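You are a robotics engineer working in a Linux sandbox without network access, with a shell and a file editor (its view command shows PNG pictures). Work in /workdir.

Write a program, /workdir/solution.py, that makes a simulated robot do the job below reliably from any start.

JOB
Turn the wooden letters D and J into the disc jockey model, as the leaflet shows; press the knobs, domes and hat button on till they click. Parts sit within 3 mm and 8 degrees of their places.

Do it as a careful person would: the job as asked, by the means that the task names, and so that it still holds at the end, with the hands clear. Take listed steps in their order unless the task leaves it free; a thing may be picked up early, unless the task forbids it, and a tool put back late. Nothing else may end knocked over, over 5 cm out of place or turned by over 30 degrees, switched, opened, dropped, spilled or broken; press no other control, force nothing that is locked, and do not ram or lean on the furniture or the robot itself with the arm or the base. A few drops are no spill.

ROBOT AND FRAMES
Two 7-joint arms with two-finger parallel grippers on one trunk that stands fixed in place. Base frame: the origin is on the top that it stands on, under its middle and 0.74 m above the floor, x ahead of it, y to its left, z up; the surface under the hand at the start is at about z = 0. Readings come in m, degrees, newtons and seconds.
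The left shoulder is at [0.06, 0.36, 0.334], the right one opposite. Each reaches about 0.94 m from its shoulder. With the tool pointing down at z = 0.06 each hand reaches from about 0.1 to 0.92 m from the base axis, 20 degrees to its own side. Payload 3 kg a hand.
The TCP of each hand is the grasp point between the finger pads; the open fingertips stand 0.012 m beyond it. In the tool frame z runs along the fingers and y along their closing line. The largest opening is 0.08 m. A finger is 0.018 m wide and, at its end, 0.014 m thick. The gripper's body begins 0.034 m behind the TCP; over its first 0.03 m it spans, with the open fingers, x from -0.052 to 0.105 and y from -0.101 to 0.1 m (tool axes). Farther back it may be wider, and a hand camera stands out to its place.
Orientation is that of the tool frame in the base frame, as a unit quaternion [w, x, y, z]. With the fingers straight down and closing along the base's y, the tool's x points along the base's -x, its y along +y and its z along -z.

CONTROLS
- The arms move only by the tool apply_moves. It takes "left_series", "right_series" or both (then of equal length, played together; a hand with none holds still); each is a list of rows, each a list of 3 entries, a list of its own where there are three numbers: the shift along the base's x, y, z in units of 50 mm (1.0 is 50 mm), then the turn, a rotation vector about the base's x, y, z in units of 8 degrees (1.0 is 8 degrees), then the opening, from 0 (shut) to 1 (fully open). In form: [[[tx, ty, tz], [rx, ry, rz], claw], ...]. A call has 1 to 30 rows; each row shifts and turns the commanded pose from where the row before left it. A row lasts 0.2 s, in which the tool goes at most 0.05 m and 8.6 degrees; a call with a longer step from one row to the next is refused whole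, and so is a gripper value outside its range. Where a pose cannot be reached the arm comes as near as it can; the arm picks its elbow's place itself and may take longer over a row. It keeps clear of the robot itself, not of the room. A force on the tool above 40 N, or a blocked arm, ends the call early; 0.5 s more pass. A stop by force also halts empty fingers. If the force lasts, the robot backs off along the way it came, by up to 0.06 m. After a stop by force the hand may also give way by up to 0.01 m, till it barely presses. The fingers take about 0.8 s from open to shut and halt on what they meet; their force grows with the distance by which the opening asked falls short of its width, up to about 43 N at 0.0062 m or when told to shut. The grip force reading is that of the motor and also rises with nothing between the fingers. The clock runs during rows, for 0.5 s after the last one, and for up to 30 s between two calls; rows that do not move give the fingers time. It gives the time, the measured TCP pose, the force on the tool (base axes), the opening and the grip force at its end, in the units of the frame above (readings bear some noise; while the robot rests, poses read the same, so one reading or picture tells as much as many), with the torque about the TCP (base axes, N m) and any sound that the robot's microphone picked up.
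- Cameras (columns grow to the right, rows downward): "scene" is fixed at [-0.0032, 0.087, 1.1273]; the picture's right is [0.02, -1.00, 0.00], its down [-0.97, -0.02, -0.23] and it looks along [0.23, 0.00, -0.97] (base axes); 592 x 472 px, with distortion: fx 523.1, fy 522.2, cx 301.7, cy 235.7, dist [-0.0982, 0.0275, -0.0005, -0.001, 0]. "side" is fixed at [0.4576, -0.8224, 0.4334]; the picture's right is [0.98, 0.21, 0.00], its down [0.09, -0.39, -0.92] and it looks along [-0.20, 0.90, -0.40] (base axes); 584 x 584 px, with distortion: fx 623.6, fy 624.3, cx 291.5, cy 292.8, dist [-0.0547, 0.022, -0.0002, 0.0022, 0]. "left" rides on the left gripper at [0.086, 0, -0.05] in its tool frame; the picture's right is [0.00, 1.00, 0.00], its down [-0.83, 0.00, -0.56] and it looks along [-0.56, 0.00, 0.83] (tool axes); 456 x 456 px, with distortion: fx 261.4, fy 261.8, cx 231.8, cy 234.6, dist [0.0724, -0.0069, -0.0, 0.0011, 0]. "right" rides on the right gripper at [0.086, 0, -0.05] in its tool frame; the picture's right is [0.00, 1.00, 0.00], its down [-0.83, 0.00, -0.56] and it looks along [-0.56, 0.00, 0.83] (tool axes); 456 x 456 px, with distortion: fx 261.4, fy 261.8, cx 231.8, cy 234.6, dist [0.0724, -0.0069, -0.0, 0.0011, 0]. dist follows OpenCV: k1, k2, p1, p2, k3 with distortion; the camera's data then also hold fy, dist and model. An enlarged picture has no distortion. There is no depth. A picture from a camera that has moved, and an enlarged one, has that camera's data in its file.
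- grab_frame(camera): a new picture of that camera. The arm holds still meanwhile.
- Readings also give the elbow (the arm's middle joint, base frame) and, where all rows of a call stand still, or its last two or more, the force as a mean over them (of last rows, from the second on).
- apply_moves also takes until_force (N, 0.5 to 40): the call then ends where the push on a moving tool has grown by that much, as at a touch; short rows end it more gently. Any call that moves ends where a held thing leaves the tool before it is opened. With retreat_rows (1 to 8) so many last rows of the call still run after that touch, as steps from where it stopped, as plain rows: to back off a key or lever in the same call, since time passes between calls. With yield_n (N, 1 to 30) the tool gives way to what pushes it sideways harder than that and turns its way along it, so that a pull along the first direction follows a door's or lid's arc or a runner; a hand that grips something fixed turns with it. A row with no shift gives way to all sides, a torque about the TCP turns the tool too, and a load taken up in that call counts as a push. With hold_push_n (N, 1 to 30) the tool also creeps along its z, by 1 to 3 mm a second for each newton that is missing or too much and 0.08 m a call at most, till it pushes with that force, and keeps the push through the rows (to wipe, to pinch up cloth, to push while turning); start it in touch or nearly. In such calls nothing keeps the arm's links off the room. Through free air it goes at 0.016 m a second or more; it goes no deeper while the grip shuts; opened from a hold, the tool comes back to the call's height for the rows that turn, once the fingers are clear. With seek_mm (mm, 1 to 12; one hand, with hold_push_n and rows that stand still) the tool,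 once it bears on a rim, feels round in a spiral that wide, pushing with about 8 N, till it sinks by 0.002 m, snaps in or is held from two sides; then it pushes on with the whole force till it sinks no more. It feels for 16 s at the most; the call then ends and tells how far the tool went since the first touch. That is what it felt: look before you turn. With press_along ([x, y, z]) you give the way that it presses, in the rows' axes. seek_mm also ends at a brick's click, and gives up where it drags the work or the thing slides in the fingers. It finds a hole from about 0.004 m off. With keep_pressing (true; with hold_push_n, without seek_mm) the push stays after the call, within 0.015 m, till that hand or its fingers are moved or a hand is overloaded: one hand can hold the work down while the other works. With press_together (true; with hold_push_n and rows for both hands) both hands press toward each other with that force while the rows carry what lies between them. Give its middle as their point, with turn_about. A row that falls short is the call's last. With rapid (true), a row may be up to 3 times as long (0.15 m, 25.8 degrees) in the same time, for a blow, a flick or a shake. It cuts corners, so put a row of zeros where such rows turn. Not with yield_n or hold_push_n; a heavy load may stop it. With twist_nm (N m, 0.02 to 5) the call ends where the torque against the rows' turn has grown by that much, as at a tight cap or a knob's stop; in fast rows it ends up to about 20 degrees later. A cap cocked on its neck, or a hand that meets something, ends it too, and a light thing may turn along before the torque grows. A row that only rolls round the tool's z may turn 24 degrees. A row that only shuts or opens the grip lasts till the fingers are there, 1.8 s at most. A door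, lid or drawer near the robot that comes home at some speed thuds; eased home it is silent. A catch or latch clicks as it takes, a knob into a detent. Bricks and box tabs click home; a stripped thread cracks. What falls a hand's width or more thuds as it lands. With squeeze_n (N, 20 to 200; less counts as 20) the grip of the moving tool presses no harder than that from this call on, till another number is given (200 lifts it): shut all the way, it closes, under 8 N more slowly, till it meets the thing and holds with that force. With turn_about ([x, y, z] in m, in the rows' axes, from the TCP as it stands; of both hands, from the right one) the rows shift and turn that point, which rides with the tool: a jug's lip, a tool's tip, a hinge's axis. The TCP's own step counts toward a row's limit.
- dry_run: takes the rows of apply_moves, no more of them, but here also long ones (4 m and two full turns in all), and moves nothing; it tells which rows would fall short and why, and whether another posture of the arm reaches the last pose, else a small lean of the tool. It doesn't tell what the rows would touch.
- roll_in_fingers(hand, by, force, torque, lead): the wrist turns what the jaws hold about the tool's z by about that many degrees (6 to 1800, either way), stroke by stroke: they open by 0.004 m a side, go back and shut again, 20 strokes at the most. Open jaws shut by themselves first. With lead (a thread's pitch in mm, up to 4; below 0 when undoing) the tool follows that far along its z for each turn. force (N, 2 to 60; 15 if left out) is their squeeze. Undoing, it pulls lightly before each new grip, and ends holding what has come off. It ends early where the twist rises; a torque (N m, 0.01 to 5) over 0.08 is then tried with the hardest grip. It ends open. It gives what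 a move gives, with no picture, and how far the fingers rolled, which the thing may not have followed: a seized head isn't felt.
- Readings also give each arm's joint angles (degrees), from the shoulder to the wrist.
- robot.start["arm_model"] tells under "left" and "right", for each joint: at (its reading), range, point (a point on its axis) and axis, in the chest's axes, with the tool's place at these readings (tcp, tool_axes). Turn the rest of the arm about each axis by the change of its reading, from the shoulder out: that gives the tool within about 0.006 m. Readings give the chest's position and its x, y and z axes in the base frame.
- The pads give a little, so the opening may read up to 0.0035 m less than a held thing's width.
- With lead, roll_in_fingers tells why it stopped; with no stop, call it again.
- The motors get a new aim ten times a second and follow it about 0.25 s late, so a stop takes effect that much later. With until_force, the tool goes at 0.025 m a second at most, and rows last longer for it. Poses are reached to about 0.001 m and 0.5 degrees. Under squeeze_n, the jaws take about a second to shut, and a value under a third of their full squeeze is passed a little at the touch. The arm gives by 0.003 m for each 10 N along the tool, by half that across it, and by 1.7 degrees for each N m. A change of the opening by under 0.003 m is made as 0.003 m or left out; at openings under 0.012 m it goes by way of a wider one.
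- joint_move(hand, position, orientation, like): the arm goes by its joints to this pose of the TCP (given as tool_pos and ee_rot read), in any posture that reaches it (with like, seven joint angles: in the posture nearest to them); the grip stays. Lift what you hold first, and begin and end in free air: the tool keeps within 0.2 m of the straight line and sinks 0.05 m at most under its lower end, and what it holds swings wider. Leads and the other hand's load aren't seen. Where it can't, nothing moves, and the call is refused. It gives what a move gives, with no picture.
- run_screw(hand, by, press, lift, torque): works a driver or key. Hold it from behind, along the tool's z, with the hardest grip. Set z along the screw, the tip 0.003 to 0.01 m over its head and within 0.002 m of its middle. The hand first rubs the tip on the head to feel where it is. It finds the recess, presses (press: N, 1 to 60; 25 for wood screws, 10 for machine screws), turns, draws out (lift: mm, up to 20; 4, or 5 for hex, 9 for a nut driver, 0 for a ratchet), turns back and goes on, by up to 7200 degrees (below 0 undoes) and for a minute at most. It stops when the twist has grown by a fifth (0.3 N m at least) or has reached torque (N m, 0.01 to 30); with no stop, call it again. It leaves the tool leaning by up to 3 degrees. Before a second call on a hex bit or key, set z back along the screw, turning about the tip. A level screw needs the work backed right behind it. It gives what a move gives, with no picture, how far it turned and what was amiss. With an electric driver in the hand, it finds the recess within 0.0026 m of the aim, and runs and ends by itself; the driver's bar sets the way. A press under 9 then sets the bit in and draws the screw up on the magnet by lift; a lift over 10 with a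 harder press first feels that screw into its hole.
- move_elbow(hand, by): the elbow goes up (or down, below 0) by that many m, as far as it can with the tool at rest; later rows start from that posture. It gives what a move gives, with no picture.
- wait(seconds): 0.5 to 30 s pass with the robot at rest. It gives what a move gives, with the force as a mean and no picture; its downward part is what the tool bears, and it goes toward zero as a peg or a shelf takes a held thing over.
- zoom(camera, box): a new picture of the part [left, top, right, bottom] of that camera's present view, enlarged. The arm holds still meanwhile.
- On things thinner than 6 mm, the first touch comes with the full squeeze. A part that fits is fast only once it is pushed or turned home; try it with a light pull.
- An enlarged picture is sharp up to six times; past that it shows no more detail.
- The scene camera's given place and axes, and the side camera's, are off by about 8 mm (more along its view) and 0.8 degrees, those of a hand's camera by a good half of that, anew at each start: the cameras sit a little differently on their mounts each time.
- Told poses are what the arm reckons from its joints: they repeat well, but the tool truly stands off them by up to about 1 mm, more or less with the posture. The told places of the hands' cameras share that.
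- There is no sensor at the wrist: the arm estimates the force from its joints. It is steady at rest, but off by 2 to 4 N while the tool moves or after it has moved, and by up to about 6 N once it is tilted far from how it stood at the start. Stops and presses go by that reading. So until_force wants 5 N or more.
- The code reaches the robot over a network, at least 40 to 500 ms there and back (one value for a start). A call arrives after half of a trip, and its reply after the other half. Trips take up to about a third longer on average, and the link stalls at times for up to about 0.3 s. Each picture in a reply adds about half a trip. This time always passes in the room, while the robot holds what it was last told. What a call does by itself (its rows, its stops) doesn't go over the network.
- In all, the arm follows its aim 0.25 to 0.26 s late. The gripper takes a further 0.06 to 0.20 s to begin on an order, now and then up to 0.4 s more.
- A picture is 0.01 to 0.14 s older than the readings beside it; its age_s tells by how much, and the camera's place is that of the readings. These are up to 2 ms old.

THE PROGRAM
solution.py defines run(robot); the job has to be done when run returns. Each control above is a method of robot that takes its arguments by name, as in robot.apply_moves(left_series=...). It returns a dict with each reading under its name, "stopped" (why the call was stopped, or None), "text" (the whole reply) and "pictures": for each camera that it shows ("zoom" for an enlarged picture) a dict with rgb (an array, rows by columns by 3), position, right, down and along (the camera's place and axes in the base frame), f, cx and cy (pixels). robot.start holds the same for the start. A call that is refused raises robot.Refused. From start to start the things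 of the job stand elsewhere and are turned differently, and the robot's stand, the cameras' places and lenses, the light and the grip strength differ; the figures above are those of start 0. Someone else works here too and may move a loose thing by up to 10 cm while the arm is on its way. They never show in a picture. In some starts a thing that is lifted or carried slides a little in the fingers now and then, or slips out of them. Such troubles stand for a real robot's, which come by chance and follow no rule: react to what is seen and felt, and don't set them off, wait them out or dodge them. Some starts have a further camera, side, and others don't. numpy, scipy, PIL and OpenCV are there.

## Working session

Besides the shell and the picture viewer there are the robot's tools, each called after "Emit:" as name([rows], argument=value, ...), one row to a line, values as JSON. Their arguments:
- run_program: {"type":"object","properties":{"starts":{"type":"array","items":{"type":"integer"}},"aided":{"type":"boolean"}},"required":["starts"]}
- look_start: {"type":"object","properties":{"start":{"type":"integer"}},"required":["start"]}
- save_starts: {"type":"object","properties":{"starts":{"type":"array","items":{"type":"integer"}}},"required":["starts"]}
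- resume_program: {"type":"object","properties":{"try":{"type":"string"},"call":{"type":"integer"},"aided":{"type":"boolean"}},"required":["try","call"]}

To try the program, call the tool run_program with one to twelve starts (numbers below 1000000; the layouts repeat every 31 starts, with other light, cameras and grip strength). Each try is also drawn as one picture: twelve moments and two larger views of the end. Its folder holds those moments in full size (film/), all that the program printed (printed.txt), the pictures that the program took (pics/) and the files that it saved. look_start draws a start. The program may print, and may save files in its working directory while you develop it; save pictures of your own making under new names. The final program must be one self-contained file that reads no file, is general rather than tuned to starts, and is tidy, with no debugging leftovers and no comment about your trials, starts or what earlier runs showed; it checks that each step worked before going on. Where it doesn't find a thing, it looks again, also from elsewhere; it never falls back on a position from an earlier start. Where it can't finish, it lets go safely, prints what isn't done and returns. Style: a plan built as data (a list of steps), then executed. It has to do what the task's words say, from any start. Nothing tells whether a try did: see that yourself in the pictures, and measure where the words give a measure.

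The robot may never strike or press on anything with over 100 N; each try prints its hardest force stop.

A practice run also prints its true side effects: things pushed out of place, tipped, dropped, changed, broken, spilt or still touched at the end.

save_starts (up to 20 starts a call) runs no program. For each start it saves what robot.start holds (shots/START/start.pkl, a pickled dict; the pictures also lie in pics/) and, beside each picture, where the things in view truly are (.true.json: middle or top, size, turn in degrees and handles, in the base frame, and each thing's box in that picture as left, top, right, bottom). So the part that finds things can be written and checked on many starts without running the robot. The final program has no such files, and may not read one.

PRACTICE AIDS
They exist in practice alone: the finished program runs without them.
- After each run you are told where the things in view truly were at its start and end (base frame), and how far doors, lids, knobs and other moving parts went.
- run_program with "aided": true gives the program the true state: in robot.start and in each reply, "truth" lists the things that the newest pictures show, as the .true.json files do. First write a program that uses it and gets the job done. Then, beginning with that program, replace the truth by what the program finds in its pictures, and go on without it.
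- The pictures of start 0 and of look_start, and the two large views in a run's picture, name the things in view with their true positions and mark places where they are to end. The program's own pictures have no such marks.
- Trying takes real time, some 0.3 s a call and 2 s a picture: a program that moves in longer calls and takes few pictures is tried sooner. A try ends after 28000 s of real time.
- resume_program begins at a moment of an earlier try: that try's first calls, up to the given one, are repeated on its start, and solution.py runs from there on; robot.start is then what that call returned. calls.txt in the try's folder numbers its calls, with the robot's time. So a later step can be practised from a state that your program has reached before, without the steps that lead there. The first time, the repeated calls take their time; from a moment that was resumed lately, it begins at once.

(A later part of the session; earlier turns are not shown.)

```bash
cd /workdir && ls && wc -l src/*.py dev/*.py
```

```text
dev
pics
runs
shots
solution.py
src
start0
tmp
   108 src/10_geometry.py
    50 src/15_colours.py
   168 src/20_shapes.py
   162 src/25_kit.py
   121 src/30_arm.py
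   178 src/35_space.py
   206 src/40_edges.py
    85 src/45_fit.py
    82 src/55_room.py
    85 src/57_hull.py
   141 src/58_search.py
   248 src/60_hand.py
   231 src/65_reach.py
   202 src/70_cell.py
    41 src/75_plan.py
    97 dev/ba.py
    35 dev/ba2.py
    17 dev/cmp.py
    17 dev/e1.py
    23 dev/e2.py
     6 dev/e3.py
     6 dev/e4.py
   122 dev/fake.py
    40 dev/fing.py
    25 dev/hooks.py
    83 dev/load.py
    37 dev/models.py
    33 dev/models2.py
     8 dev/mont.py
    12 dev/offl.py
    14 dev/sim.py
     4 dev/sub.py
    61 dev/x2.py
    46 dev/xlib.py
  2794 total
```

```bash
cd /workdir && cat src/10_geometry.py src/15_colours.py src/20_shapes.py src/25_kit.py
```

```text
import itertools
from dataclasses import dataclass, field
from functools import cached_property, lru_cache

import cv2
import numpy as np
from scipy import ndimage
from scipy.spatial import ConvexHull, cKDTree
from scipy.spatial.transform import Rotation

cv2.setNumThreads(0)

MM = 0.001
DEG = np.pi / 180
UP = np.array([0.0, 0.0, 1.0])


# ----------------------------------------------------------------------------
# Frames
# ----------------------------------------------------------------------------

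def frame(rot=None, pos=None):
    """A 4 x 4 pose (or a stack of them) from a rotation and a position."""
    rot = np.eye(3) if rot is None else np.asarray(rot, float)
    pos = np.zeros(3) if pos is None else np.asarray(pos, float)
    out = np.zeros(np.broadcast_shapes(rot.shape[:-2], pos.shape[:-1]) + (4, 4))
    out[..., :3, :3], out[..., :3, 3], out[..., 3, 3] = rot, pos, 1
    return out


def turn(axis, angle):
    """Rotation matrices about the x (0), y (1) or z (2) axis."""
    angle = np.asarray(angle, float)
    i, j = (axis + 1) % 3, (axis + 2) % 3
    out = np.zeros(angle.shape + (3, 3))
    out[..., axis, axis] = 1
    out[..., i, i] = out[..., j, j] = np.cos(angle)
    out[..., j, i] = np.sin(angle)
    out[..., i, j] = -out[..., j, i]
    return out


def inverse(pose):
    rot = np.swapaxes(pose[..., :3, :3], -1, -2)
    return frame(rot, -(rot @ pose[..., :3, 3:])[..., 0])


def carry(pose, points):
    """Points taken through a pose, or through each of a stack of poses."""
    points = np.asarray(points, float)
    if points.ndim == 1:
        return pose[..., :3, :3] @ points + pose[..., :3, 3]
    return points @ np.swapaxes(pose[..., :3, :3], -1, -2) + pose[..., None, :3, 3]


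def shifted(pose, by):
    return frame(pos=by) @ pose


def rot_of(vector):
    return Rotation.from_rotvec(vector).as_matrix()


def vector_of(rot):
    return Rotation.from_matrix(rot).as_rotvec()


def dot(a, b):
    return np.einsum('...i,...i->...', a, b)


def norm(v):
    return np.sqrt(dot(v, v))


def unit(v):
    v = np.asarray(v, float)
    return v / np.maximum(norm(v), 1e-12)[..., None]


def angle_between(a, b):
    return np.arccos(np.clip(dot(unit(a), unit(b)), -1, 1))


def rot_onto(a, b):
    """The least rotation that takes direction a to direction b."""
    axis = np.cross(unit(a), unit(b))
    if norm(axis) < 1e-9:
        axis = np.cross(a, [0.6, 0.8, 0.0] if abs(unit(a)[2]) > 0.5 else UP)
    return rot_of(unit(axis) * angle_between(a, b))


def gap(a, b):
    """Distance and angle between two poses."""
    cosine = (np.sum(a[..., :3, :3] * b[..., :3, :3], (-1, -2)) - 1) / 2
    return norm(a[..., :3, 3] - b[..., :3, 3]), np.arccos(np.clip(cosine, -1, 1))


def between(a, b, share):
    rot = rot_of(vector_of(b[:3, :3] @ a[:3, :3].T) * share) @ a[:3, :3]
    return frame(rot, a[:3, 3] + share * (b[:3, 3] - a[:3, 3]))


def box_distance(points, low, high):
    """Signed distance from points to a box that lies along the axes."""
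    out = np.maximum(low - points, points - high)
    return norm(np.maximum(out, 0)) + np.minimum(np.maximum.reduce(list(np.moveaxis(out, -1, 0))), 0)

# ----------------------------------------------------------------------------
# Colours
# ----------------------------------------------------------------------------

ANY_HUE = (-200, 560)
COLOURS = {  # ranges of hue, saturation and brightness
    'red': ((352, 368), (0.45, 1), (25, 999)), 'orange': ((12, 24), (0.5, 1), (45, 999)),
    'yellow': ((42, 58), (0.48, 1), (45, 999)), 'green': ((85, 140), (0.22, 1), (15, 999)),
    'teal': ((158, 195), (0.22, 1), (15, 999)), 'blue': ((212, 240), (0.36, 1), (20, 999)),
    'purple': ((258, 292), (0.3, 1), (20, 999)), 'pink': ((318, 346), (0.2, 0.75), (45, 999)),
    'white': (ANY_HUE, (0, 0.14), (55, 999)), 'black': (ANY_HUE, (0, 0.24), (0, 76)),
    'wood': ((27, 39), (0.38, 0.9), (30, 999)), 'grey': (ANY_HUE, (0, 0.25), (45, 200)),
    'hole': (ANY_HUE, (0, 1), (0, 999))}
COLOUR_INDEX = {name: i for i, name in enumerate(COLOURS)}
WHITE, BLACK, WOOD, GREY, HOLE, BACKDROP, UNSEEN = range(COLOUR_INDEX['white'], len(COLOURS) + 2)
COLOUR_MIDDLES = np.mean(list(COLOURS.values()), -1).astype(np.float32)
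COLOUR_SPANS = np.ptp(list(COLOURS.values()), axis=-1).astype(np.float32) / 2


def shades(rgb):
    """Hue, saturation and brightness; the saturation is damped in the dark, where it is mostly noise."""
    hsv = cv2.cvtColor(np.asarray(rgb, np.float32).reshape(1, -1, 3), cv2.COLOR_RGB2HSV).reshape(np.shape(rgb))
    hsv[..., 1] *= hsv[..., 2] / (hsv[..., 2] + 14 + np.maximum(40 - hsv[..., 2], 0))
    return hsv


def likeness(hsv, colour, slack=1.0):
    """From 0 to 1, how well shades pass for a colour."""
    off, span = np.abs(hsv - COLOUR_MIDDLES[colour]), COLOUR_SPANS[colour]
    off[..., 0] = np.minimum(off[..., 0], np.abs(360 - off[..., 0]))
    out = np.maximum(off - span, 0)
    square = (out[..., 0] / (0.3 * span[..., 0])) ** 2 + (out[..., 1] / 0.045) ** 2 + (out[..., 2] / 10) ** 2
    return np.exp(-0.5 * square / slack ** 2)


def paint_labels(rgb, window):
    """The paint that each pixel shows; all that is none counts as wood.

    White and black are judged against the surroundings within a window of so many pixels.
    """
    hsv = shades(rgb)
    levels = np.clip(hsv * [0, 255, 1], 1, 255).astype(np.uint8)
    around = cv2.medianBlur(levels, min(int(window), 254) | 1).astype(np.float32)
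    relative = hsv * np.clip(np.float32([1, 0.3 * 255, 140]) / around, np.float32([1, 0.65, 0.7]), np.float32([1, 2, 1.6]))
    likes = [likeness(hsv, colour) for colour in range(WHITE)] + [likeness(relative - np.float32([0, 0, 45]), WHITE)]
    relative[..., 1] = hsv[..., 1] * np.clip(relative[..., 2] / 70, 0.62, 1)
    likes += [likeness(relative, BLACK), np.full(hsv.shape[:-1], 0.6, np.float32)]
    return np.argmax(likes, 0).astype(np.uint8)



# ----------------------------------------------------------------------------
# Shapes: unions of convex pieces, given in millimetres
# ----------------------------------------------------------------------------

CREASE = 36 * DEG


def block(x, y, z):
    return np.array(list(itertools.product(x, y, z)), float)


def slab(width, depth, z):
    return block((-width / 2, width / 2), (-depth / 2, depth / 2), z)


def prism(outline, depth):
    """An outline in x and z, drawn out along y."""
    return np.array([(x, y, z) for x, z in outline for y in (-depth / 2, depth / 2)], float)


def band(outer, inner, depth):
    """The prisms between two lines that run side by side."""
    return [prism([outer[i], outer[i + 1], inner[i + 1], inner[i]], depth) for i in range(len(outer) - 1)]


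def arc(centre, radii, degrees):
    angles = np.asarray(degrees) * DEG
    return list(np.c_[np.cos(angles), np.sin(angles)] * radii + centre)


def lathe(profile, sides=32):
    """A profile of (radius, z) turned about z."""
    return np.vstack([turn(2, np.arange(sides) * 2 * np.pi / sides) @ [r, 0, z] for r, z in profile])


def peg(radius, z, height, bevel):
    return lathe([(radius, z), (radius, z + height - bevel), (radius - bevel, z + height)], 20)


def tenon(width, depth, z, height, bevel):
    return np.vstack([slab(width, depth, (z, z + height - bevel)),
                      slab(width - 2 * bevel, depth - 2 * bevel, (z + height,))])


def patch(radius, z, layer=1):
    """A round mark on a level face: above it, or below it for a negative layer."""
    return lathe([(radius, z), (radius, z + 0.03 * layer)], 24)


def upright(points, y):
    """Level marks stood up on the face at y, so that their y becomes z."""
    return np.c_[points[:, 0], y + np.sign(y) * points[:, 2], points[:, 1]]


def limb(path, radius):
    """A bent rod with mitred joints."""
    path = np.asarray(path, float)
    ways = unit(np.diff(path, axis=0))
    ring = lathe([(radius, 0)], 20) @ rot_onto(UP, ways[0]).T + path[0]
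    pieces = []
    for i, way in enumerate(ways):
        normal = unit(way + ways[min(i + 1, len(ways) - 1)])
        end = ring + ((path[i + 1] - ring) @ normal / (way @ normal))[:, None] * way
        pieces.append(np.vstack([ring, end]))
        ring = end
    return pieces


def ball(centre, radius):
    return lathe(arc((0, 0), radius, np.linspace(-78, 78, 8)), 16) + centre


class Shape:
    """Convex pieces, each of one colour, with what it takes to trace rays, list edges and test for contact."""

    def __init__(self, pieces):
        planes, edges, corners, triangles = [], [], [], []
        for index, (_, points) in enumerate(pieces):
            hull = ConvexHull(points * MM)
            normals = hull.equations[:, :3]
            face = np.argmax(normals @ normals.T > 1 - 1e-9, 1)
            planes.append(hull.equations[np.unique(face)])
            offset = sum(map(len, corners))
            for i, (simplex, neighbours) in enumerate(zip(hull.simplices, hull.neighbors)):
                edges += [(*(np.delete(simplex, k) + offset), index, *normals[i], *normals[j])
                          for k, j in enumerate(neighbours) if i < j and face[i] != face[j]]
            corners.append(points * MM)
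            triangles.append(np.c_[hull.simplices + offset, np.full(len(normals), index), normals])
        self.colours = np.array([COLOUR_INDEX[colour] for colour, _ in pieces])
        self.planes = np.vstack(planes).astype(np.float32)
        self.starts = np.cumsum([0] + [len(p) for p in planes[:-1]])
        self.plane_piece = np.repeat(np.arange(len(planes)), [len(p) for p in planes])
        self.piece_sizes = np.array([norm(np.ptp(points, axis=0)) for points in corners])
        self.corners = np.vstack(corners)
        self.triangles = np.vstack(triangles)
        self.low, self.high = self.corners.min(0), self.corners.max(0)
        self.centre = (self.low + self.high) / 2
        self.radius = norm(self.corners - self.centre).max()
        self.edge_ends, self.edge_normals, self.sharp = self.outer_edges(np.array(edges))

    def outer_edges(self, edges):
        """The edges on the outside, with the normals on their two sides and whether they show as a line."""
        ends, piece, normals = edges[:, :2].astype(int), edges[:, 2].astype(int), edges[:, 3:].reshape(-1, 2, 3)
        middles = self.corners[ends].mean(1)
        cosine = np.sum(normals[:, 0] * normals[:, 1], 1)[:, None, None]
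        probes = middles[:, None] + 0.15 * MM * unit(cosine * normals - normals[:, ::-1]) + 0.01 * MM * normals
        heights = probes @ self.planes[:, :3].T + self.planes[:, 3]
        depths = np.maximum.reduceat(heights, self.starts, -1)
        buried, cover = depths.min(-1) < 0, depths.argmin(-1)
        goes_on = (self.plane_piece == cover[..., None]) & (normals @ self.planes[:, :3].T > -0.99)
        normals = np.where(buried[..., None], self.planes[np.where(goes_on, heights, -1).argmax(-1), :3], normals)
        colours = self.colours[np.where(buried, cover, piece[:, None])]
        cosine = np.sum(normals[:, 0] * normals[:, 1], 1)
        sharp = (cosine < np.cos(CREASE)) | (colours[:, 0] != colours[:, 1])
        outside = np.nonzero(~buried.all(1) & (sharp | (cosine < 0.9999)))[0]
        twins = cKDTree(middles[outside]).query_pairs(0.1 * MM, output_type='ndarray')
        outside = np.delete(outside, twins[:, 1])
        return ends[outside], normals[outside], sharp[outside]

    @cached_property
    def cloud(self):
        return self.surface(np.clip(self.radius / 14, 2 * MM, 12 * MM))[0]

    @cached_property
    def skin(self):
        return self.surface(np.clip(self.radius / 12, 1.2 * MM, 12 * MM))

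    def depth(self, points):
        """How far points lie outside the shape (less than the true distance off its corners; below 0 inside)."""
        heights = np.asarray(points, np.float32) @ self.planes[:, :3].T + self.planes[:, 3]
        return np.maximum.reduceat(heights, self.starts, -1).min(-1)

    def trace(self, origin, rays):
        """Where rays from one origin first meet the shape: the multiple of the ray (infinite on a miss) and the plane."""
        heights = self.planes[:, :3] @ np.float32(origin) + self.planes[:, 3]
        closing = (self.planes[:, :3] / -np.where(heights == 0, 1e-9, heights)[:, None]) @ rays.T.astype(np.float32)
        front = (heights >= 0)[:, None]
        entry = np.where(front, closing, np.inf)
        enter = np.minimum.reduceat(entry, self.starts)
        leave = np.maximum.reduceat(np.where(front, 0, closing), self.starts)
        enter[enter <= leave] = 0
        piece = enter.argmax(0)
        with np.errstate(divide='ignore'):
            return 1 / enter.max(0), np.where(self.plane_piece[:, None] == piece, entry, np.inf).argmin(0)

    def surface(self, step):
        """Points on the outside, a step apart or closer on small pieces, with their normals and colours."""
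        rng = np.random.default_rng(0)
        a, b, c = self.corners[self.triangles[:, :3].astype(int)].transpose(1, 0, 2)
        area = norm(np.cross(b - a, c - a)) / 2
        rim = norm(b - a) + norm(c - a) + norm(c - b)
        steps = np.minimum(step, np.maximum(2 * MM, self.piece_sizes / 8))[self.triangles[:, 3].astype(int)]
        owner = np.repeat(np.arange(len(a)), (area * 6 / steps ** 2 + rim * 2 / steps).astype(int) + 3)
        weights = rng.dirichlet((1, 1, 1), len(owner))
        weights[::2] *= 1 - np.eye(3)[rng.integers(3, size=len(weights[::2]))]
        first = np.searchsorted(owner, np.arange(len(a)))
        for k in range(3):
            weights[first + k] = np.eye(3)[k]
        weights /= weights.sum(1, keepdims=True)
        order = np.argsort((weights > 0).sum(1), kind='stable')
        points = np.einsum('nk,knj->nj', weights, np.array([a, b, c])[:, owner])[order]
        normals, piece = self.triangles[owner[order], 4:], self.triangles[owner[order], 3].astype(int)
        outside = np.concatenate([self.depth(p) for p in np.array_split(points + 2e-5 * normals, 8)]) > 1e-5
        points, normals, piece, steps = points[outside], normals[outside], piece[outside], steps[owner[order]][outside, None]
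        keep = np.unique(np.round((points - self.centre) / steps) * steps, axis=0, return_index=True)[1]
        return points[keep], normals[keep], self.colours[piece[keep]]


# ----------------------------------------------------------------------------
# The kit. A part's frame lies in the mouth of its socket, with z up and -y to the front.
# ----------------------------------------------------------------------------

ROUND = 24
X, Y, Z = np.eye(3)
STAGE_TOP = 18


@dataclass(eq=False)
class Kind:
    """A sort of thing: its look, how many turns about z leave it the same, and where fingers can pinch it."""
    pieces: list
    turns: int = 1
    pinches: list = ()  # (closing axis, width, places), in millimetres
    label: str = None   # the colour of a small mark that gives it away

    @cached_property
    def shape(self):
        return Shape(self.pieces)

    @cached_property
    def volume(self):
        return sum(ConvexHull(points * MM).volume for colour, points in self.pieces if colour == self.pieces[0][0])

    @property
    def colour(self):
        return COLOUR_INDEX[self.pieces[0][0]]

    @property
    def symmetries(self):
        return frame(turn(2, np.arange(self.turns) * 2 * np.pi / self.turns))


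@dataclass(eq=False)
class Body:
    kind: Kind
    pose: np.ndarray
    step: object = None  # the step of the plan that has put it in its place

    @property
    def shape(self):
        return self.kind.shape

    @cached_property
    def centre(self):
        return carry(self.pose, self.shape.centre)

    @property
    def cloud(self):
        return carry(self.pose, self.shape.cloud)

    def moved(self, by):
        return Body(self.kind, by @ self.pose, self.step)

    def move(self, by):
        self.pose, self.centre = by @ self.pose, carry(by, self.centre)


def painted(colour, *pieces):
    return [(colour, piece) for piece in pieces]


def both_sides(piece, by=(0, 0, 0)):
    return [(piece + by) * [side, 1, 1] for side in (1, -1)]


def round_socket(radius):
    return painted('hole', patch(radius + 1.1, 0, -1))


def slot(width, depth):
    return painted('hole', slab(width + 2.2, depth + 2.2, (-0.03, 0)))


def round_rod(start, end, share):
    """Pinches all round a rod of 10 mm."""
    start, end = np.array(start, float), np.array(end, float)
    ring = turn(2, np.arange(6) * 30 * DEG) @ X @ rot_onto(UP, end - start).T
    return [(axis, 10, [start + share * (end - start)]) for axis in ring]


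def cone(radius, z, rim, dot):
    return [(colour, upright(patch(r, 0, layer) + (0, z, 0), -20))
            for colour, r, layer in (('grey', radius, 1), ('black', radius - rim, 2), ('grey', dot, 3))]


def letter_j():
    bend = np.linspace(180, 270, 7)
    outer = [(-23, 27)] + arc((-9, 14), 14, bend) + arc((9, 14), 14, bend + 90) + [(23, 45)]
    inner = [(-11, 27)] + arc((-6, 18), 5, bend) + arc((6, 18), 5, bend + 90) + [(11, 45)]
    return band(outer, inner, 20) + [block((-14, 23), (-10, 10), (45, 54))]


def letter_d():
    bend = np.linspace(0, 180, 17)
    outer, inner = arc((0, 8.8), (26, 25.9), bend), arc((0, 10), (14.1, 15.1), bend)
    return band(outer, inner, 20) + [prism([(-26, 0), (26, 0), outer[0], inner[0], inner[-1], outer[-1]], 20)]


def headband():
    outer = [(34, -42)] + arc((0, -25.7), (34, 34.3), np.linspace(0, 77, 9))
    inner = [(28.5, -42)] + arc((0, -25.7), (28.5, 28.7), np.linspace(0, 75, 9))
    cup = lathe([(11, 28.5), (13, 30.5), (13, 37.5), (10, 40.5)], 24)[:, ::-1] - 50 * Z
    return [half for piece in band(outer, inner, 12) + [cup] for half in both_sides(piece)]


def toy_arm(path):
    return (painted('green', slab(16, 18, (0, 13))) + painted('wood', *limb(path, 5), ball(path[-1], 6))
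            + slot(7, 7))


REACHING_PATH = [(-3.4, -11.2, 6), (-14, -26, 6), (-15.2, -48, 6)]
RAISED_PATH = [(10.9, 0, 7), (22.8, 0, 9.7), (24.9, 0, 12.4), (24, 0, 38)]

STAGE_PEGS = Kind(painted('wood', *both_sides(peg(3, STAGE_TOP, 11, 1), (43, -42, 0)),
                          *(tenon(18, 8, STAGE_TOP, 10.2, 1.1) + (x, y, 0) for x, y in ((-96, 30), (0, 24), (96, 30)))))
STAGE = Kind(painted('wood', slab(250, 160, (0, STAGE_TOP))) + STAGE_PEGS.pieces)
LEG = Kind(painted('white', lathe([(12, 0), (12, 39)])) + painted('wood', peg(3, 39, 21.5, 1.2)) + round_socket(3),
           ROUND, [(X, 24, [(0, 0, z) for z in (30, 20, 10)])])
DESK = Kind(painted('yellow', slab(136, 54, (0, 9.7))) + painted('wood', tenon(8, 18, 9.7, 7.2, 1.2))
            + painted('hole', *both_sides(patch(3.25, 9.7), 43 * X), *both_sides(patch(4.2, 0, -1), 43 * X)),
            2, [(Y, 54, [(x, 0, 5) for x in (0, 20, 45)]), (Z, 10, [(58, 0, 5), (20, 18, 5), (20, -18, 5)])])
RECORD = Kind(painted('black', lathe([(21, 0), (21, 9)], 48)) + painted('yellow', patch(8.1, 9))
              + painted('black', patch(4.5, 9, 2)), ROUND, [(X, 42, [(0, 0, 4.5)]), (Z, 9, [(14, 0, 4.5)])], 'yellow')
MIXER = Kind(painted('purple', slab(28, 48, (0, 14)))
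             + painted('wood', *(peg(2.5, 14, 7, 1) + y * Y for y in (-13, 13))) + slot(8, 18),
             2, [(Y, 48, [(0, 0, 7)]), (X, 28, [(0, 0, 7), (0, 14, 7)])])
KNOB = Kind(painted('orange', lathe([(7, 0), (7, 13.5), (5.5, 15)])) + round_socket(2.5),
            ROUND, [(X, 14, [(0, 0, 9), (0, 0, 5)])])
TROUSERS = Kind(painted('blue', slab(38, 24, (0, 46))) + painted('wood', tenon(18, 8, 46, 10, 1.2)) + slot(18, 8)
                + painted('white', *(shoe for y in (-12, 12) for shoe in both_sides(upright(np.vstack(
                    [patch(3, 0) + (x, 4, 0) for x in (4.5, 15)]), y)))),
                2, [(X, 38, [(0, 0, z) for z in (36, 23, 10)]),
                    (Y, 24, [(x, 0, z) for x in (0, 10) for z in (36, 23, 10)])])
SHIRT = Kind(painted('green', prism([(19, 0), (36, 17), (36, 24), (-36, 24), (-36, 17), (-19, 0)], 24),
                     slab(35, 24, (24, 39)))
             + painted('wood', tenon(14, 8, 39, 9, 1.1), *both_sides(tenon(7, 7, 24, 10, 1.1), 27 * X)) + slot(18, 8),
             2, [(Y, 24, [(0, 0, 30), (0, 0, 19), (0, 0, 8), (22, 0, 16)]), (X, 72, [(0, 0, 20.5)])])
REACHING_ARM = Kind(toy_arm(REACHING_PATH), 1, [(X, 16, [(0, 1, 7)]), (Z, 13, [(0, 1, 6.5)])]
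                    + round_rod(*REACHING_PATH[:2], 0.45) + round_rod(*REACHING_PATH[1:], 0.45))
RAISED_ARM = Kind(toy_arm(RAISED_PATH), 1, [(Y, 18, [(0, 0, 7), (3, 0, 7)]), (Z, 13, [(-2, 0, 6.5)])]
                  + round_rod(*RAISED_PATH[2:], 0.5))
HEAD = Kind(painted('orange', *letter_j()) + painted('wood', tenon(14, 8, 54, 7, 1.2)) + slot(14, 8), 1,
            [(Y, 20, [(0, 0, 49), (16, 0, 47), (17, 0, 30), (0, 0, 7), (-16, 0, 17)]), (X, 46, [(0, 0, 20)])])
HAT = Kind(painted('red', *letter_d()) + painted('wood', tenon(7, 7, 34, 9, 1), peg(2.5, 43, 7, 1)) + slot(14, 8), 2,
           [(Y, 20, [(0, 0, 29), (18, 0, 16), (0, 0, 5)]), (X, 52, [(0, 0, 5)])])
HEADPHONES = Kind(painted('teal', slab(18, 16, (0, 8.7)), *headband()) + painted('hole', slab(7.6, 7.6, (-0.03, 8.73))),
                  2, [(Y, 16, [(0, 0, 4.5)]), (Y, 12, [(22, 0, -3.5), (31, 0, -26)]), (X, 5.5, [(31.2, 0, -27)]),
                      (unit(X + Z), 6, [(22, 0, -3.5)]), (X, 12, [(34.5, 0, -50)]), (Y, 26, [(34, 0, -50)])])
BUTTON = Kind(painted('white', lathe([(7.5, 0), (7.5, 11.5), (6, 13)])) + round_socket(2.5),
              ROUND, [(X, 15, [(0, 0, 7)])])
SPEAKER = Kind(painted('black', slab(44, 40, (0, 62))) + painted('wood', peg(3, 62, 8, 1.2)) + slot(18, 8)
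               + cone(16.1, 21, 2.3, 4.9) + cone(7.8, 47, 1.1, 2.4),
               1, [(axis, width, [(0, 0, z) for z in (50, 31, 12)]) for axis, width in ((X, 44), (Y, 40))])
DOME = Kind(painted('pink', lathe([(12, 0), (12, 13.4), (10.8, 18.5), (9, 21.2), (6.1, 24)]))
            + round_socket(3), ROUND, [(X, 24, [(0, 0, 8)])])

FINGER = Kind(painted('black', block((-8.8, 8.8), (0, 9.5), (-5.8, 9.5)))
              + painted('white', block((-8.8, 8.8), (9.5, 14.4), (-5.8, 9.5)), np.vstack(
                  [block((-8.4, 8.4), (8.2, 15.8), (-5.8,)), block((-12.2, 12.2), (20.5, 28.5), (-30,))])))
```

```bash
cd /workdir && cat src/30_arm.py src/35_space.py
```

```text
# ----------------------------------------------------------------------------
# Kinematics and the robot's own shape
# ----------------------------------------------------------------------------

UPPER_ARM, FOREARM, ELBOW_OFFSET, WRIST_OFFSET, TOOL_LENGTH = 0.316, 0.384, 0.0825, 0.088, 0.207
LINKS = [frame(turn(0, twist * DEG), turn(0, twist * DEG) @ [a, 0, d]) for a, d, twist in (
    (0, 0, 0), (0, 0, -90), (0, UPPER_ARM, 90), (ELBOW_OFFSET, 0, 90),
    (-ELBOW_OFFSET, FOREARM, -90), (0, 0, 90), (WRIST_OFFSET, 0, 90))]
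TOOL = frame(turn(2, np.pi), [0, 0, TOOL_LENGTH])
CAMERA_MOUNT = frame(turn(1, -34.23 * DEG) @ turn(2, 90 * DEG), [0.0863, 0, -0.0507])

# Balls (link, x, y, z, radius) that cover an arm; link 0 is its foot and link 8 the tool.
BALLS = np.array([
    (0, 0, 0, -0.29, 0.078), (0, -0.075, 0, -0.29, 0.08), (0, 0, 0, -0.21, 0.064),
    (1, 0, 0, -0.16, 0.06), (1, 0, -0.02, -0.1, 0.062), (1, 0, -0.04, -0.04, 0.062), (1, 0, -0.075, 0, 0.06),
    (2, 0, 0, 0.025, 0.06), (2, 0, 0, 0.075, 0.06), (2, 0, -0.06, 0.035, 0.06), (2, 0, -0.115, 0.01, 0.06),
    (2, 0, -0.17, 0, 0.06), (3, 0, 0, -0.1, 0.06), (3, 0.03, 0.015, -0.05, 0.06), (3, 0.08, 0.02, 0, 0.056),
    (3, 0.08, 0.062, 0, 0.056), (4, 0, 0, 0.02, 0.056), (4, 0, 0, 0.062, 0.056), (4, -0.05, 0.045, 0.02, 0.06),
    (4, -0.082, 0.095, 0, 0.06), (5, 0, 0, -0.225, 0.06), (5, 0, 0.03, -0.185, 0.052), (5, 0, 0.07, -0.14, 0.037),
    (5, 0, 0.085, -0.1, 0.035), (5, 0, 0.09, -0.055, 0.038), (5, 0, 0.08, 0, 0.053), (5, 0, 0.035, 0, 0.053),
    (6, 0, 0, 0.005, 0.053), (6, 0.045, 0.01, 0, 0.05), (6, 0.088, 0.04, 0, 0.05), (6, 0.088, -0.01, 0, 0.05),
    (8, 0, 0, -0.13, 0.05), (8, 0.058, 0, -0.122, 0.032), (8, 0, -0.058, -0.122, 0.032)]
    + [(8, 0, y, -0.08, 0.035) for y in (-0.075, -0.038, 0, 0.038, 0.075)]
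    + [(8, 0, y, -0.052, 0.026) for y in (-0.084, -0.056, -0.028, 0, 0.028, 0.056, 0.084)]
    + [(8, 0.093, 0, -0.06, 0.022), (8, 0.05, 0, -0.078, 0.018)])
BALL_LINK, BALL_RADIUS = BALLS[:, 0].astype(int), BALLS[:, 4]
ON_HAND = (BALL_LINK == 8) & (BALLS[:, 3] > -0.1)
ON_SHOULDER = (BALL_LINK < 2) | ((BALL_LINK == 2) & (norm(BALLS[:, 1:4]) < 0.1))
SELF_PAIRS = np.nonzero(((BALL_LINK[:, None] <= 2) & (BALL_LINK >= 5)) | ((BALL_LINK[:, None] <= 4) & (BALL_LINK == 8))
                        | ((BALL_LINK[:, None] == 5) & (BALLS[:, None, 3] < -0.09) & ON_HAND))


class Chain:
    """One seven-joint arm: poses from joint angles, and joint angles from poses."""

    def __init__(self, side, start):
        model = start['arm_model'][side]
        mirror = -1 if side == 'left' else 1
        self.signs = np.array([mirror, 1, mirror, -1, mirror, -1, mirror]) * DEG
        self.zero = np.array([0, 0, 0, 0, 0, np.pi, 0])
        ends = np.array([self.from_reading(end) for end in np.transpose(model['range'])])
        self.low, self.high = ends.min(0), ends.max(0)
        self.shoulder = np.array(start['chest position']) + model['point'][0]
        self.rest = np.array([0, -0.3, 0, -2.0, 0, 1.7, 0])

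    def from_reading(self, degrees):
        return np.asarray(degrees) * self.signs + self.zero

    def to_reading(self, q):
        return ((q - self.zero) / self.signs).tolist()

    def links(self, q):
        """Frames of the foot, the seven links and the tool, stacked on the third axis from the end."""
        q = np.asarray(q)
        out = [np.broadcast_to(frame(pos=self.shoulder), q.shape[:-1] + (4, 4))]
        for i, link in enumerate(LINKS):
            out.append(out[-1] @ link @ frame(turn(2, q[..., i])))
        return np.stack(out + [out[-1] @ TOOL], -3)

    def tool(self, q):
        return self.links(q)[..., 8, :, :]

    @staticmethod
    def balls(links):
        own = links[..., BALL_LINK, :3, :]
        return np.einsum('...ij,...j->...i', own[..., :3], BALLS[:, 1:4]) + own[..., 3]

    def margin(self, q):
        return np.minimum(q - self.low, self.high - q).min(-1)

    def awkwardness(self, q):
        """Small for a posture with the elbow up and every joint well inside its range."""
        room = np.minimum(q - self.low, self.high - q)
        weights = np.array([0.04, 0.05, 0.3, 0.02, 0.15, 0.03, 0.02])
        stretched = np.maximum(q[..., 3] + 0.9, 0)
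        return ((q - self.rest) ** 2 @ weights + 6 * np.sum(np.maximum(0.3 - room, 0) ** 2, -1)
                + 6 * stretched ** 2)

    def solve(self, poses, samples=48):
        """All postures for each pose, with the last joint sampled: (poses, postures, 7) and their validity."""
        q7 = np.linspace(self.low[6], self.high[6], samples + 2)[1:-1]
        flange = (poses @ inverse(TOOL))[:, None]
        rot6 = flange[..., :3, :3] @ turn(2, -q7) @ LINKS[6][:3, :3].T
        to_shoulder = self.shoulder - flange[..., :3, 3] + WRIST_OFFSET * rot6[..., 0]
        vx, vy, vz = np.einsum('...ji,...j->i...', rot6, to_shoulder)
        a, upper, fore = ELBOW_OFFSET, UPPER_ARM, FOREARM
        along, across = upper * fore - a * a, a * (upper + fore)
        bend = (norm(to_shoulder) ** 2 - 2 * a * a - upper ** 2 - fore ** 2) / (2 * np.hypot(along, across))
        q4 = -np.arctan2(across, along) - np.arccos(np.clip(bend, -1, 1))
        ux = a - a * np.cos(q4) - upper * np.sin(q4)
        swing = (a * np.sin(q4) - upper * np.cos(q4) - fore) / np.maximum(np.hypot(vx, vy), 1e-9)
        found = []
        for branch in (1, -1):
            q6 = (np.arctan2(vx, vy) + branch * np.arccos(np.clip(swing, -1, 1)) + 1) % (2 * np.pi) - 1
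            q5 = np.arctan2(vz * np.sign(ux), (np.cos(q6) * vx - np.sin(q6) * vy) * np.sign(ux))
            rot3 = rot6
            for link, angle in ((5, q6), (4, q5), (3, q4)):
                rot3 = rot3 @ turn(2, -angle) @ LINKS[link][:3, :3].T
            for flip in (1, -1):
                found.append(np.stack([
                    np.arctan2(flip * rot3[..., 1, 2], flip * rot3[..., 0, 2]),
                    flip * np.arccos(np.clip(rot3[..., 2, 2], -1, 1)),
                    np.arctan2(flip * rot3[..., 2, 1], -flip * rot3[..., 2, 0]),
                    q4, q5, q6, np.broadcast_to(q7, q4.shape)], -1))
        q = np.concatenate(found, 1)
        return q, np.tile((np.abs(bend) < 1) & (np.abs(swing) < 1), 4) & (self.margin(q) > 1.5 * DEG)

    def follow(self, q, pose):
        """The postures reached from q by the least joint motion to nearby poses, and whether they get there."""
        q = np.array(q)
        for _ in range(6):
            links = self.links(q)
            tool, axes = links[:, 8], links[:, 1:8, :3, 2]
            jacobian = np.concatenate([np.cross(axes, tool[:, None, :3, 3] - links[:, 1:8, :3, 3]), axes * 0.3], -1)
            miss = np.concatenate([pose[..., :3, 3] - tool[:, :3, 3],
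                                   0.3 * vector_of(pose[..., :3, :3] @ np.swapaxes(tool[:, :3, :3], 1, 2))], -1)
            square = np.swapaxes(jacobian, 1, 2) @ jacobian + 1e-5 * np.eye(6)
            q += np.clip((jacobian @ np.linalg.solve(square, miss[..., None]))[..., 0], -0.4, 0.4)
        return q, (norm(miss) < 1 * MM) & (self.margin(q) > 1 * DEG)


# ----------------------------------------------------------------------------
# Free space and routes through it
# ----------------------------------------------------------------------------

MAX_OPENING = 0.08
TRAVEL_HEIGHT = 0.095  # above any loose part, wherever it may have been put
# Boxes (low, high) in the tool frame; those of a finger count y from its pad outward.
HAND_BOXES = np.array([
    [(-0.02, -0.104, -0.055), (0.02, 0.104, -0.0335)], [(-0.032, -0.104, -0.105), (0.032, 0.104, -0.055)],
    [(0.074, -0.014, -0.08), (0.113, 0.014, -0.04)], [(0.03, -0.007, -0.095), (0.08, 0.007, -0.055)]])
FINGER_BOXES = np.array([
    [(-0.009, 0, -0.006), (0.009, 0.0145, 0.012)], [(-0.0098, 0, -0.02), (0.0098, 0.0215, -0.006)],
    [(-0.0105, 0, -0.034), (0.0105, 0.0265, -0.02)]])
CORNERS = np.array(list(itertools.product((0, 1), repeat=3)))


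def box_corners(boxes):
    return (boxes[:, :1] + CORNERS * (boxes[:, 1:] - boxes[:, :1])).reshape(-1, 3)


HAND_BLOCKS, FINGER_BLOCKS = (Kind(painted('white', *(box_corners(box[None]) / MM for box in boxes)))
                              for boxes in (HAND_BOXES, FINGER_BOXES))


def finger_balls(opening):
    return np.array([(0, s * (opening / 2 + y), z, r) for s in (1, -1)
                     for y, z, r in ((0.007, 0.003, 0.013), (0.013, -0.02, 0.016))])


def load_balls(load):
    cloud = load.cloud
    cells = cloud[np.unique(np.round(cloud / 0.016), axis=0, return_index=True)[1]]
    return np.c_[cells, np.full(len(cells), 0.012)]


def hand_bodies(pose, opening):
    return [Body(HAND_BLOCKS, pose)] + finger_bodies(FINGER_BLOCKS, pose, opening)


def finger_bodies(kind, pose, opening):
    return [Body(kind, pose @ frame(turn(2, angle)) @ frame(pos=opening / 2 * Y)) for angle in (0, np.pi)]


def hand_distances(points, pose, opening):
    """The least distance from points to the fingers, and to the rest of the hand, exact up to a centimetre."""
    x, y, z = pose[:3, :3].T.astype(np.float32) @ points.T - (pose[:3, 3] @ pose[:3, :3]).astype(np.float32)[:, None]
    y = np.abs(y)
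    by_finger = (np.abs(x) < 0.02) & (z < 0.022) & (z > -0.044) & (y < opening / 2 + 0.036)
    by_hand = (z < -0.023) & (z > -0.115) & (x > -0.042) & (x < 0.123) & (y < 0.114)
    return [box_distance(np.c_[x[near], y[near] - inset, z[near]][:, None], boxes[:, 0], boxes[:, 1]).min(initial=0.01)
            for near, inset, boxes in ((by_finger, opening / 2, FINGER_BOXES), (by_hand, 0, HAND_BOXES))]


class Space:
    """What one arm has to keep clear of: bodies, loose points, the table, two walls and the other arm's balls."""

    def __init__(self, bodies, points, corner, other_balls):
        self.bodies, self.corner, self.other_balls = bodies, corner[:2], other_balls
        self.points = np.vstack([points] + [body.cloud for body in bodies]).astype(np.float32)
        self.tree = cKDTree(self.points)

    def bounds_gap(self, points):
        return np.minimum(points[..., 2], (self.corner - points[..., :2]).min(-1))

    def arm_gaps(self, chain, q, extra=None):
        """Gaps of the arm to the room and to itself; extra balls on the tool bring the hand into the count."""
        links = chain.links(q)
        centres = chain.balls(links)
        i, j = SELF_PAIRS
        own = (norm(centres[:, i] - centres[:, j]) - BALL_RADIUS[i] - BALL_RADIUS[j]).min(-1)
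        moving = ~ON_SHOULDER & (~ON_HAND | (extra is not None))
        balls, radii = centres[:, moving], BALL_RADIUS[moving]
        if extra is not None:
            riding = carry(links[:, 8], extra[:, :3])
            lower = BALL_LINK <= 4
            reach = norm(riding[:, :, None] - centres[:, None, lower]) - extra[:, 3:] - BALL_RADIUS[lower]
            own = np.minimum(own, reach.min((1, 2)))
            balls, radii = np.concatenate([balls, riding], 1), np.concatenate([radii, extra[:, 3]])
        other = self.other_balls
        square = (balls ** 2).sum(-1)[..., None] + (other[:, :3] ** 2).sum(-1) - 2 * balls @ other[:, :3].T
        near = np.minimum(self.tree.query(balls, distance_upper_bound=0.11)[0], self.bounds_gap(balls))
        near = np.minimum(near, (np.sqrt(np.maximum(square, 0)) - other[:, 3]).min(-1) - 0.01)
        return (near - radii).min(-1), own

    def clear_above(self, pose, extra):
        """The pose raised until the hand, with extra balls on it, is in free air."""
        balls, lifts = np.vstack([BALLS[BALL_LINK == 8, 1:], extra]), np.arange(0, 0.2, 0.01)
        centres = carry(pose, balls[:, :3]) + lifts[:, None, None] * UP
        gaps = np.minimum(self.tree.query(centres, distance_upper_bound=0.08)[0], centres[..., 2] - TRAVEL_HEIGHT + 0.015)
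        return shifted(pose, lifts[np.argmax(np.minimum((gaps - balls[:, 3]).min(1), 0.015))] * UP)

    def hand_gaps(self, pose, opening):
        """The gaps of the fingers and of the hand's body to the surroundings, exact up to a centimetre."""
        tips = box_corners(FINGER_BOXES) + Y * opening / 2
        tips, hand = carry(pose, np.vstack([tips, tips * [1, -1, 1]])), carry(pose, box_corners(HAND_BOXES))
        gaps = np.minimum([self.bounds_gap(tips).min(), self.bounds_gap(hand).min()],
                          hand_distances(self.points, pose, opening))
        for body in self.bodies:
            if body.shape.radius > 0.06:
                gaps[0] = min(gaps[0], body.shape.depth(carry(inverse(body.pose), tips)).min())
        return gaps


def travel_of(a, b):
    """Roughly how far, in metres, the arm's far end sweeps between two postures."""
    return np.abs(a - b) @ [0.6, 0.6, 0.45, 0.45, 0.25, 0.25, 0.12]


def find_route(chain, space, start, goal, extra, rng):
    """Postures to pass from start to goal, straight in the joints from each to the next, or None."""
    def lowest(q):
        hand = np.vstack([BALLS[ON_HAND, 1:], extra])
        return (carry(chain.tool(q), hand[:, :3])[..., 2] - hand[:, 3]).min(-1)

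    ends = np.array([start, goal])
    end_places = chain.tool(ends)[:, :3, 3]
    end_gaps, end_own = space.arm_gaps(chain, ends, extra)
    end_gaps, least_own = np.minimum(end_gaps, 0.012) - 0.003, min(0.015, end_own.min() - 0.002)
    least_height = min(TRAVEL_HEIGHT, lowest(ends).min()) - 0.01

    def free_share(a, b):
        q = np.linspace(a, b, int(travel_of(a, b) / 0.03) + 3)
        places = chain.tool(q)[:, :3, 3]
        need = np.minimum(0.03, (end_gaps + 0.15 * norm(places[:, None] - end_places)).min(1))
        room, own = space.arm_gaps(chain, q, extra)
        blocked = np.nonzero((room < need) | (own < least_own) | (lowest(q) < least_height))[0]
        return 1.0 if not len(blocked) else max(0, blocked[0] - 1) / len(q)

    def free(a, b):
        return free_share(a, b) == 1

    def raised():
        for height in (0.05, 0.1, 0.17, 0.25):
            lifted, fine = chain.follow(ends, shifted(chain.tool(ends), height * UP))
            middle = ends.mean(0, keepdims=True)
            middle, middle_fine = chain.follow(middle, shifted(chain.tool(middle), height * UP))
            for vias, usable in ((middle, middle_fine[0]), (lifted[:1], fine[0]), (lifted[1:], fine[1]),
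                                 (lifted, fine.all())):
                path = [start, *vias, goal]
                if usable and all(free(a, b) for a, b in zip(path, path[1:])):
                    return path

    def grown():
        trees = [[[start]], [[goal]]]
        for attempt in range(400):
            aim = ends[0] + rng.random() * (ends[1] - ends[0]) if attempt % 3 else chain.rest
            aim = np.clip(aim + rng.normal(0, 0.3 + attempt / 300, 7), chain.low + 0.05, chain.high - 0.05)
            tips = {}
            for side in (attempt % 2, 1 - attempt % 2):
                branch = min(trees[side], key=lambda b: travel_of(b[-1], aim))
                share = free_share(branch[-1], aim)
                if share == 0:
                    break
                aim = branch[-1] + share * (aim - branch[-1])
                tips[side] = branch + [aim]
                trees[side].append(tips[side])
                if len(tips) == 2 and share == 1:
                    return tips[0] + tips[1][-2::-1]

    path = [start, goal] if free(start, goal) else raised() or grown()
    if path is None:
        return None
    short, i = [start], 0
    while i < len(path) - 1:
        i = next((j for j in range(len(path) - 1, i + 1, -1) if free(path[i], path[j])), i + 1)
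        short.append(path[i])
    return [q for a, b in zip(short, short[1:]) for q in gentle_legs(chain, a, b)]


def gentle_legs(chain, a, b):
    """Splits a joint move until the tool neither swings wide of the straight line nor dips."""
    places = chain.tool(np.linspace(a, b, 11))[:, :3, 3]
    if (norm(places - np.linspace(places[0], places[-1], 11)).max() < 0.12
            and places[:, 2].min() > min(places[0, 2], places[-1, 2]) - 0.03):
        return [b]
    return gentle_legs(chain, a, (a + b) / 2) + gentle_legs(chain, (a + b) / 2, b)
```

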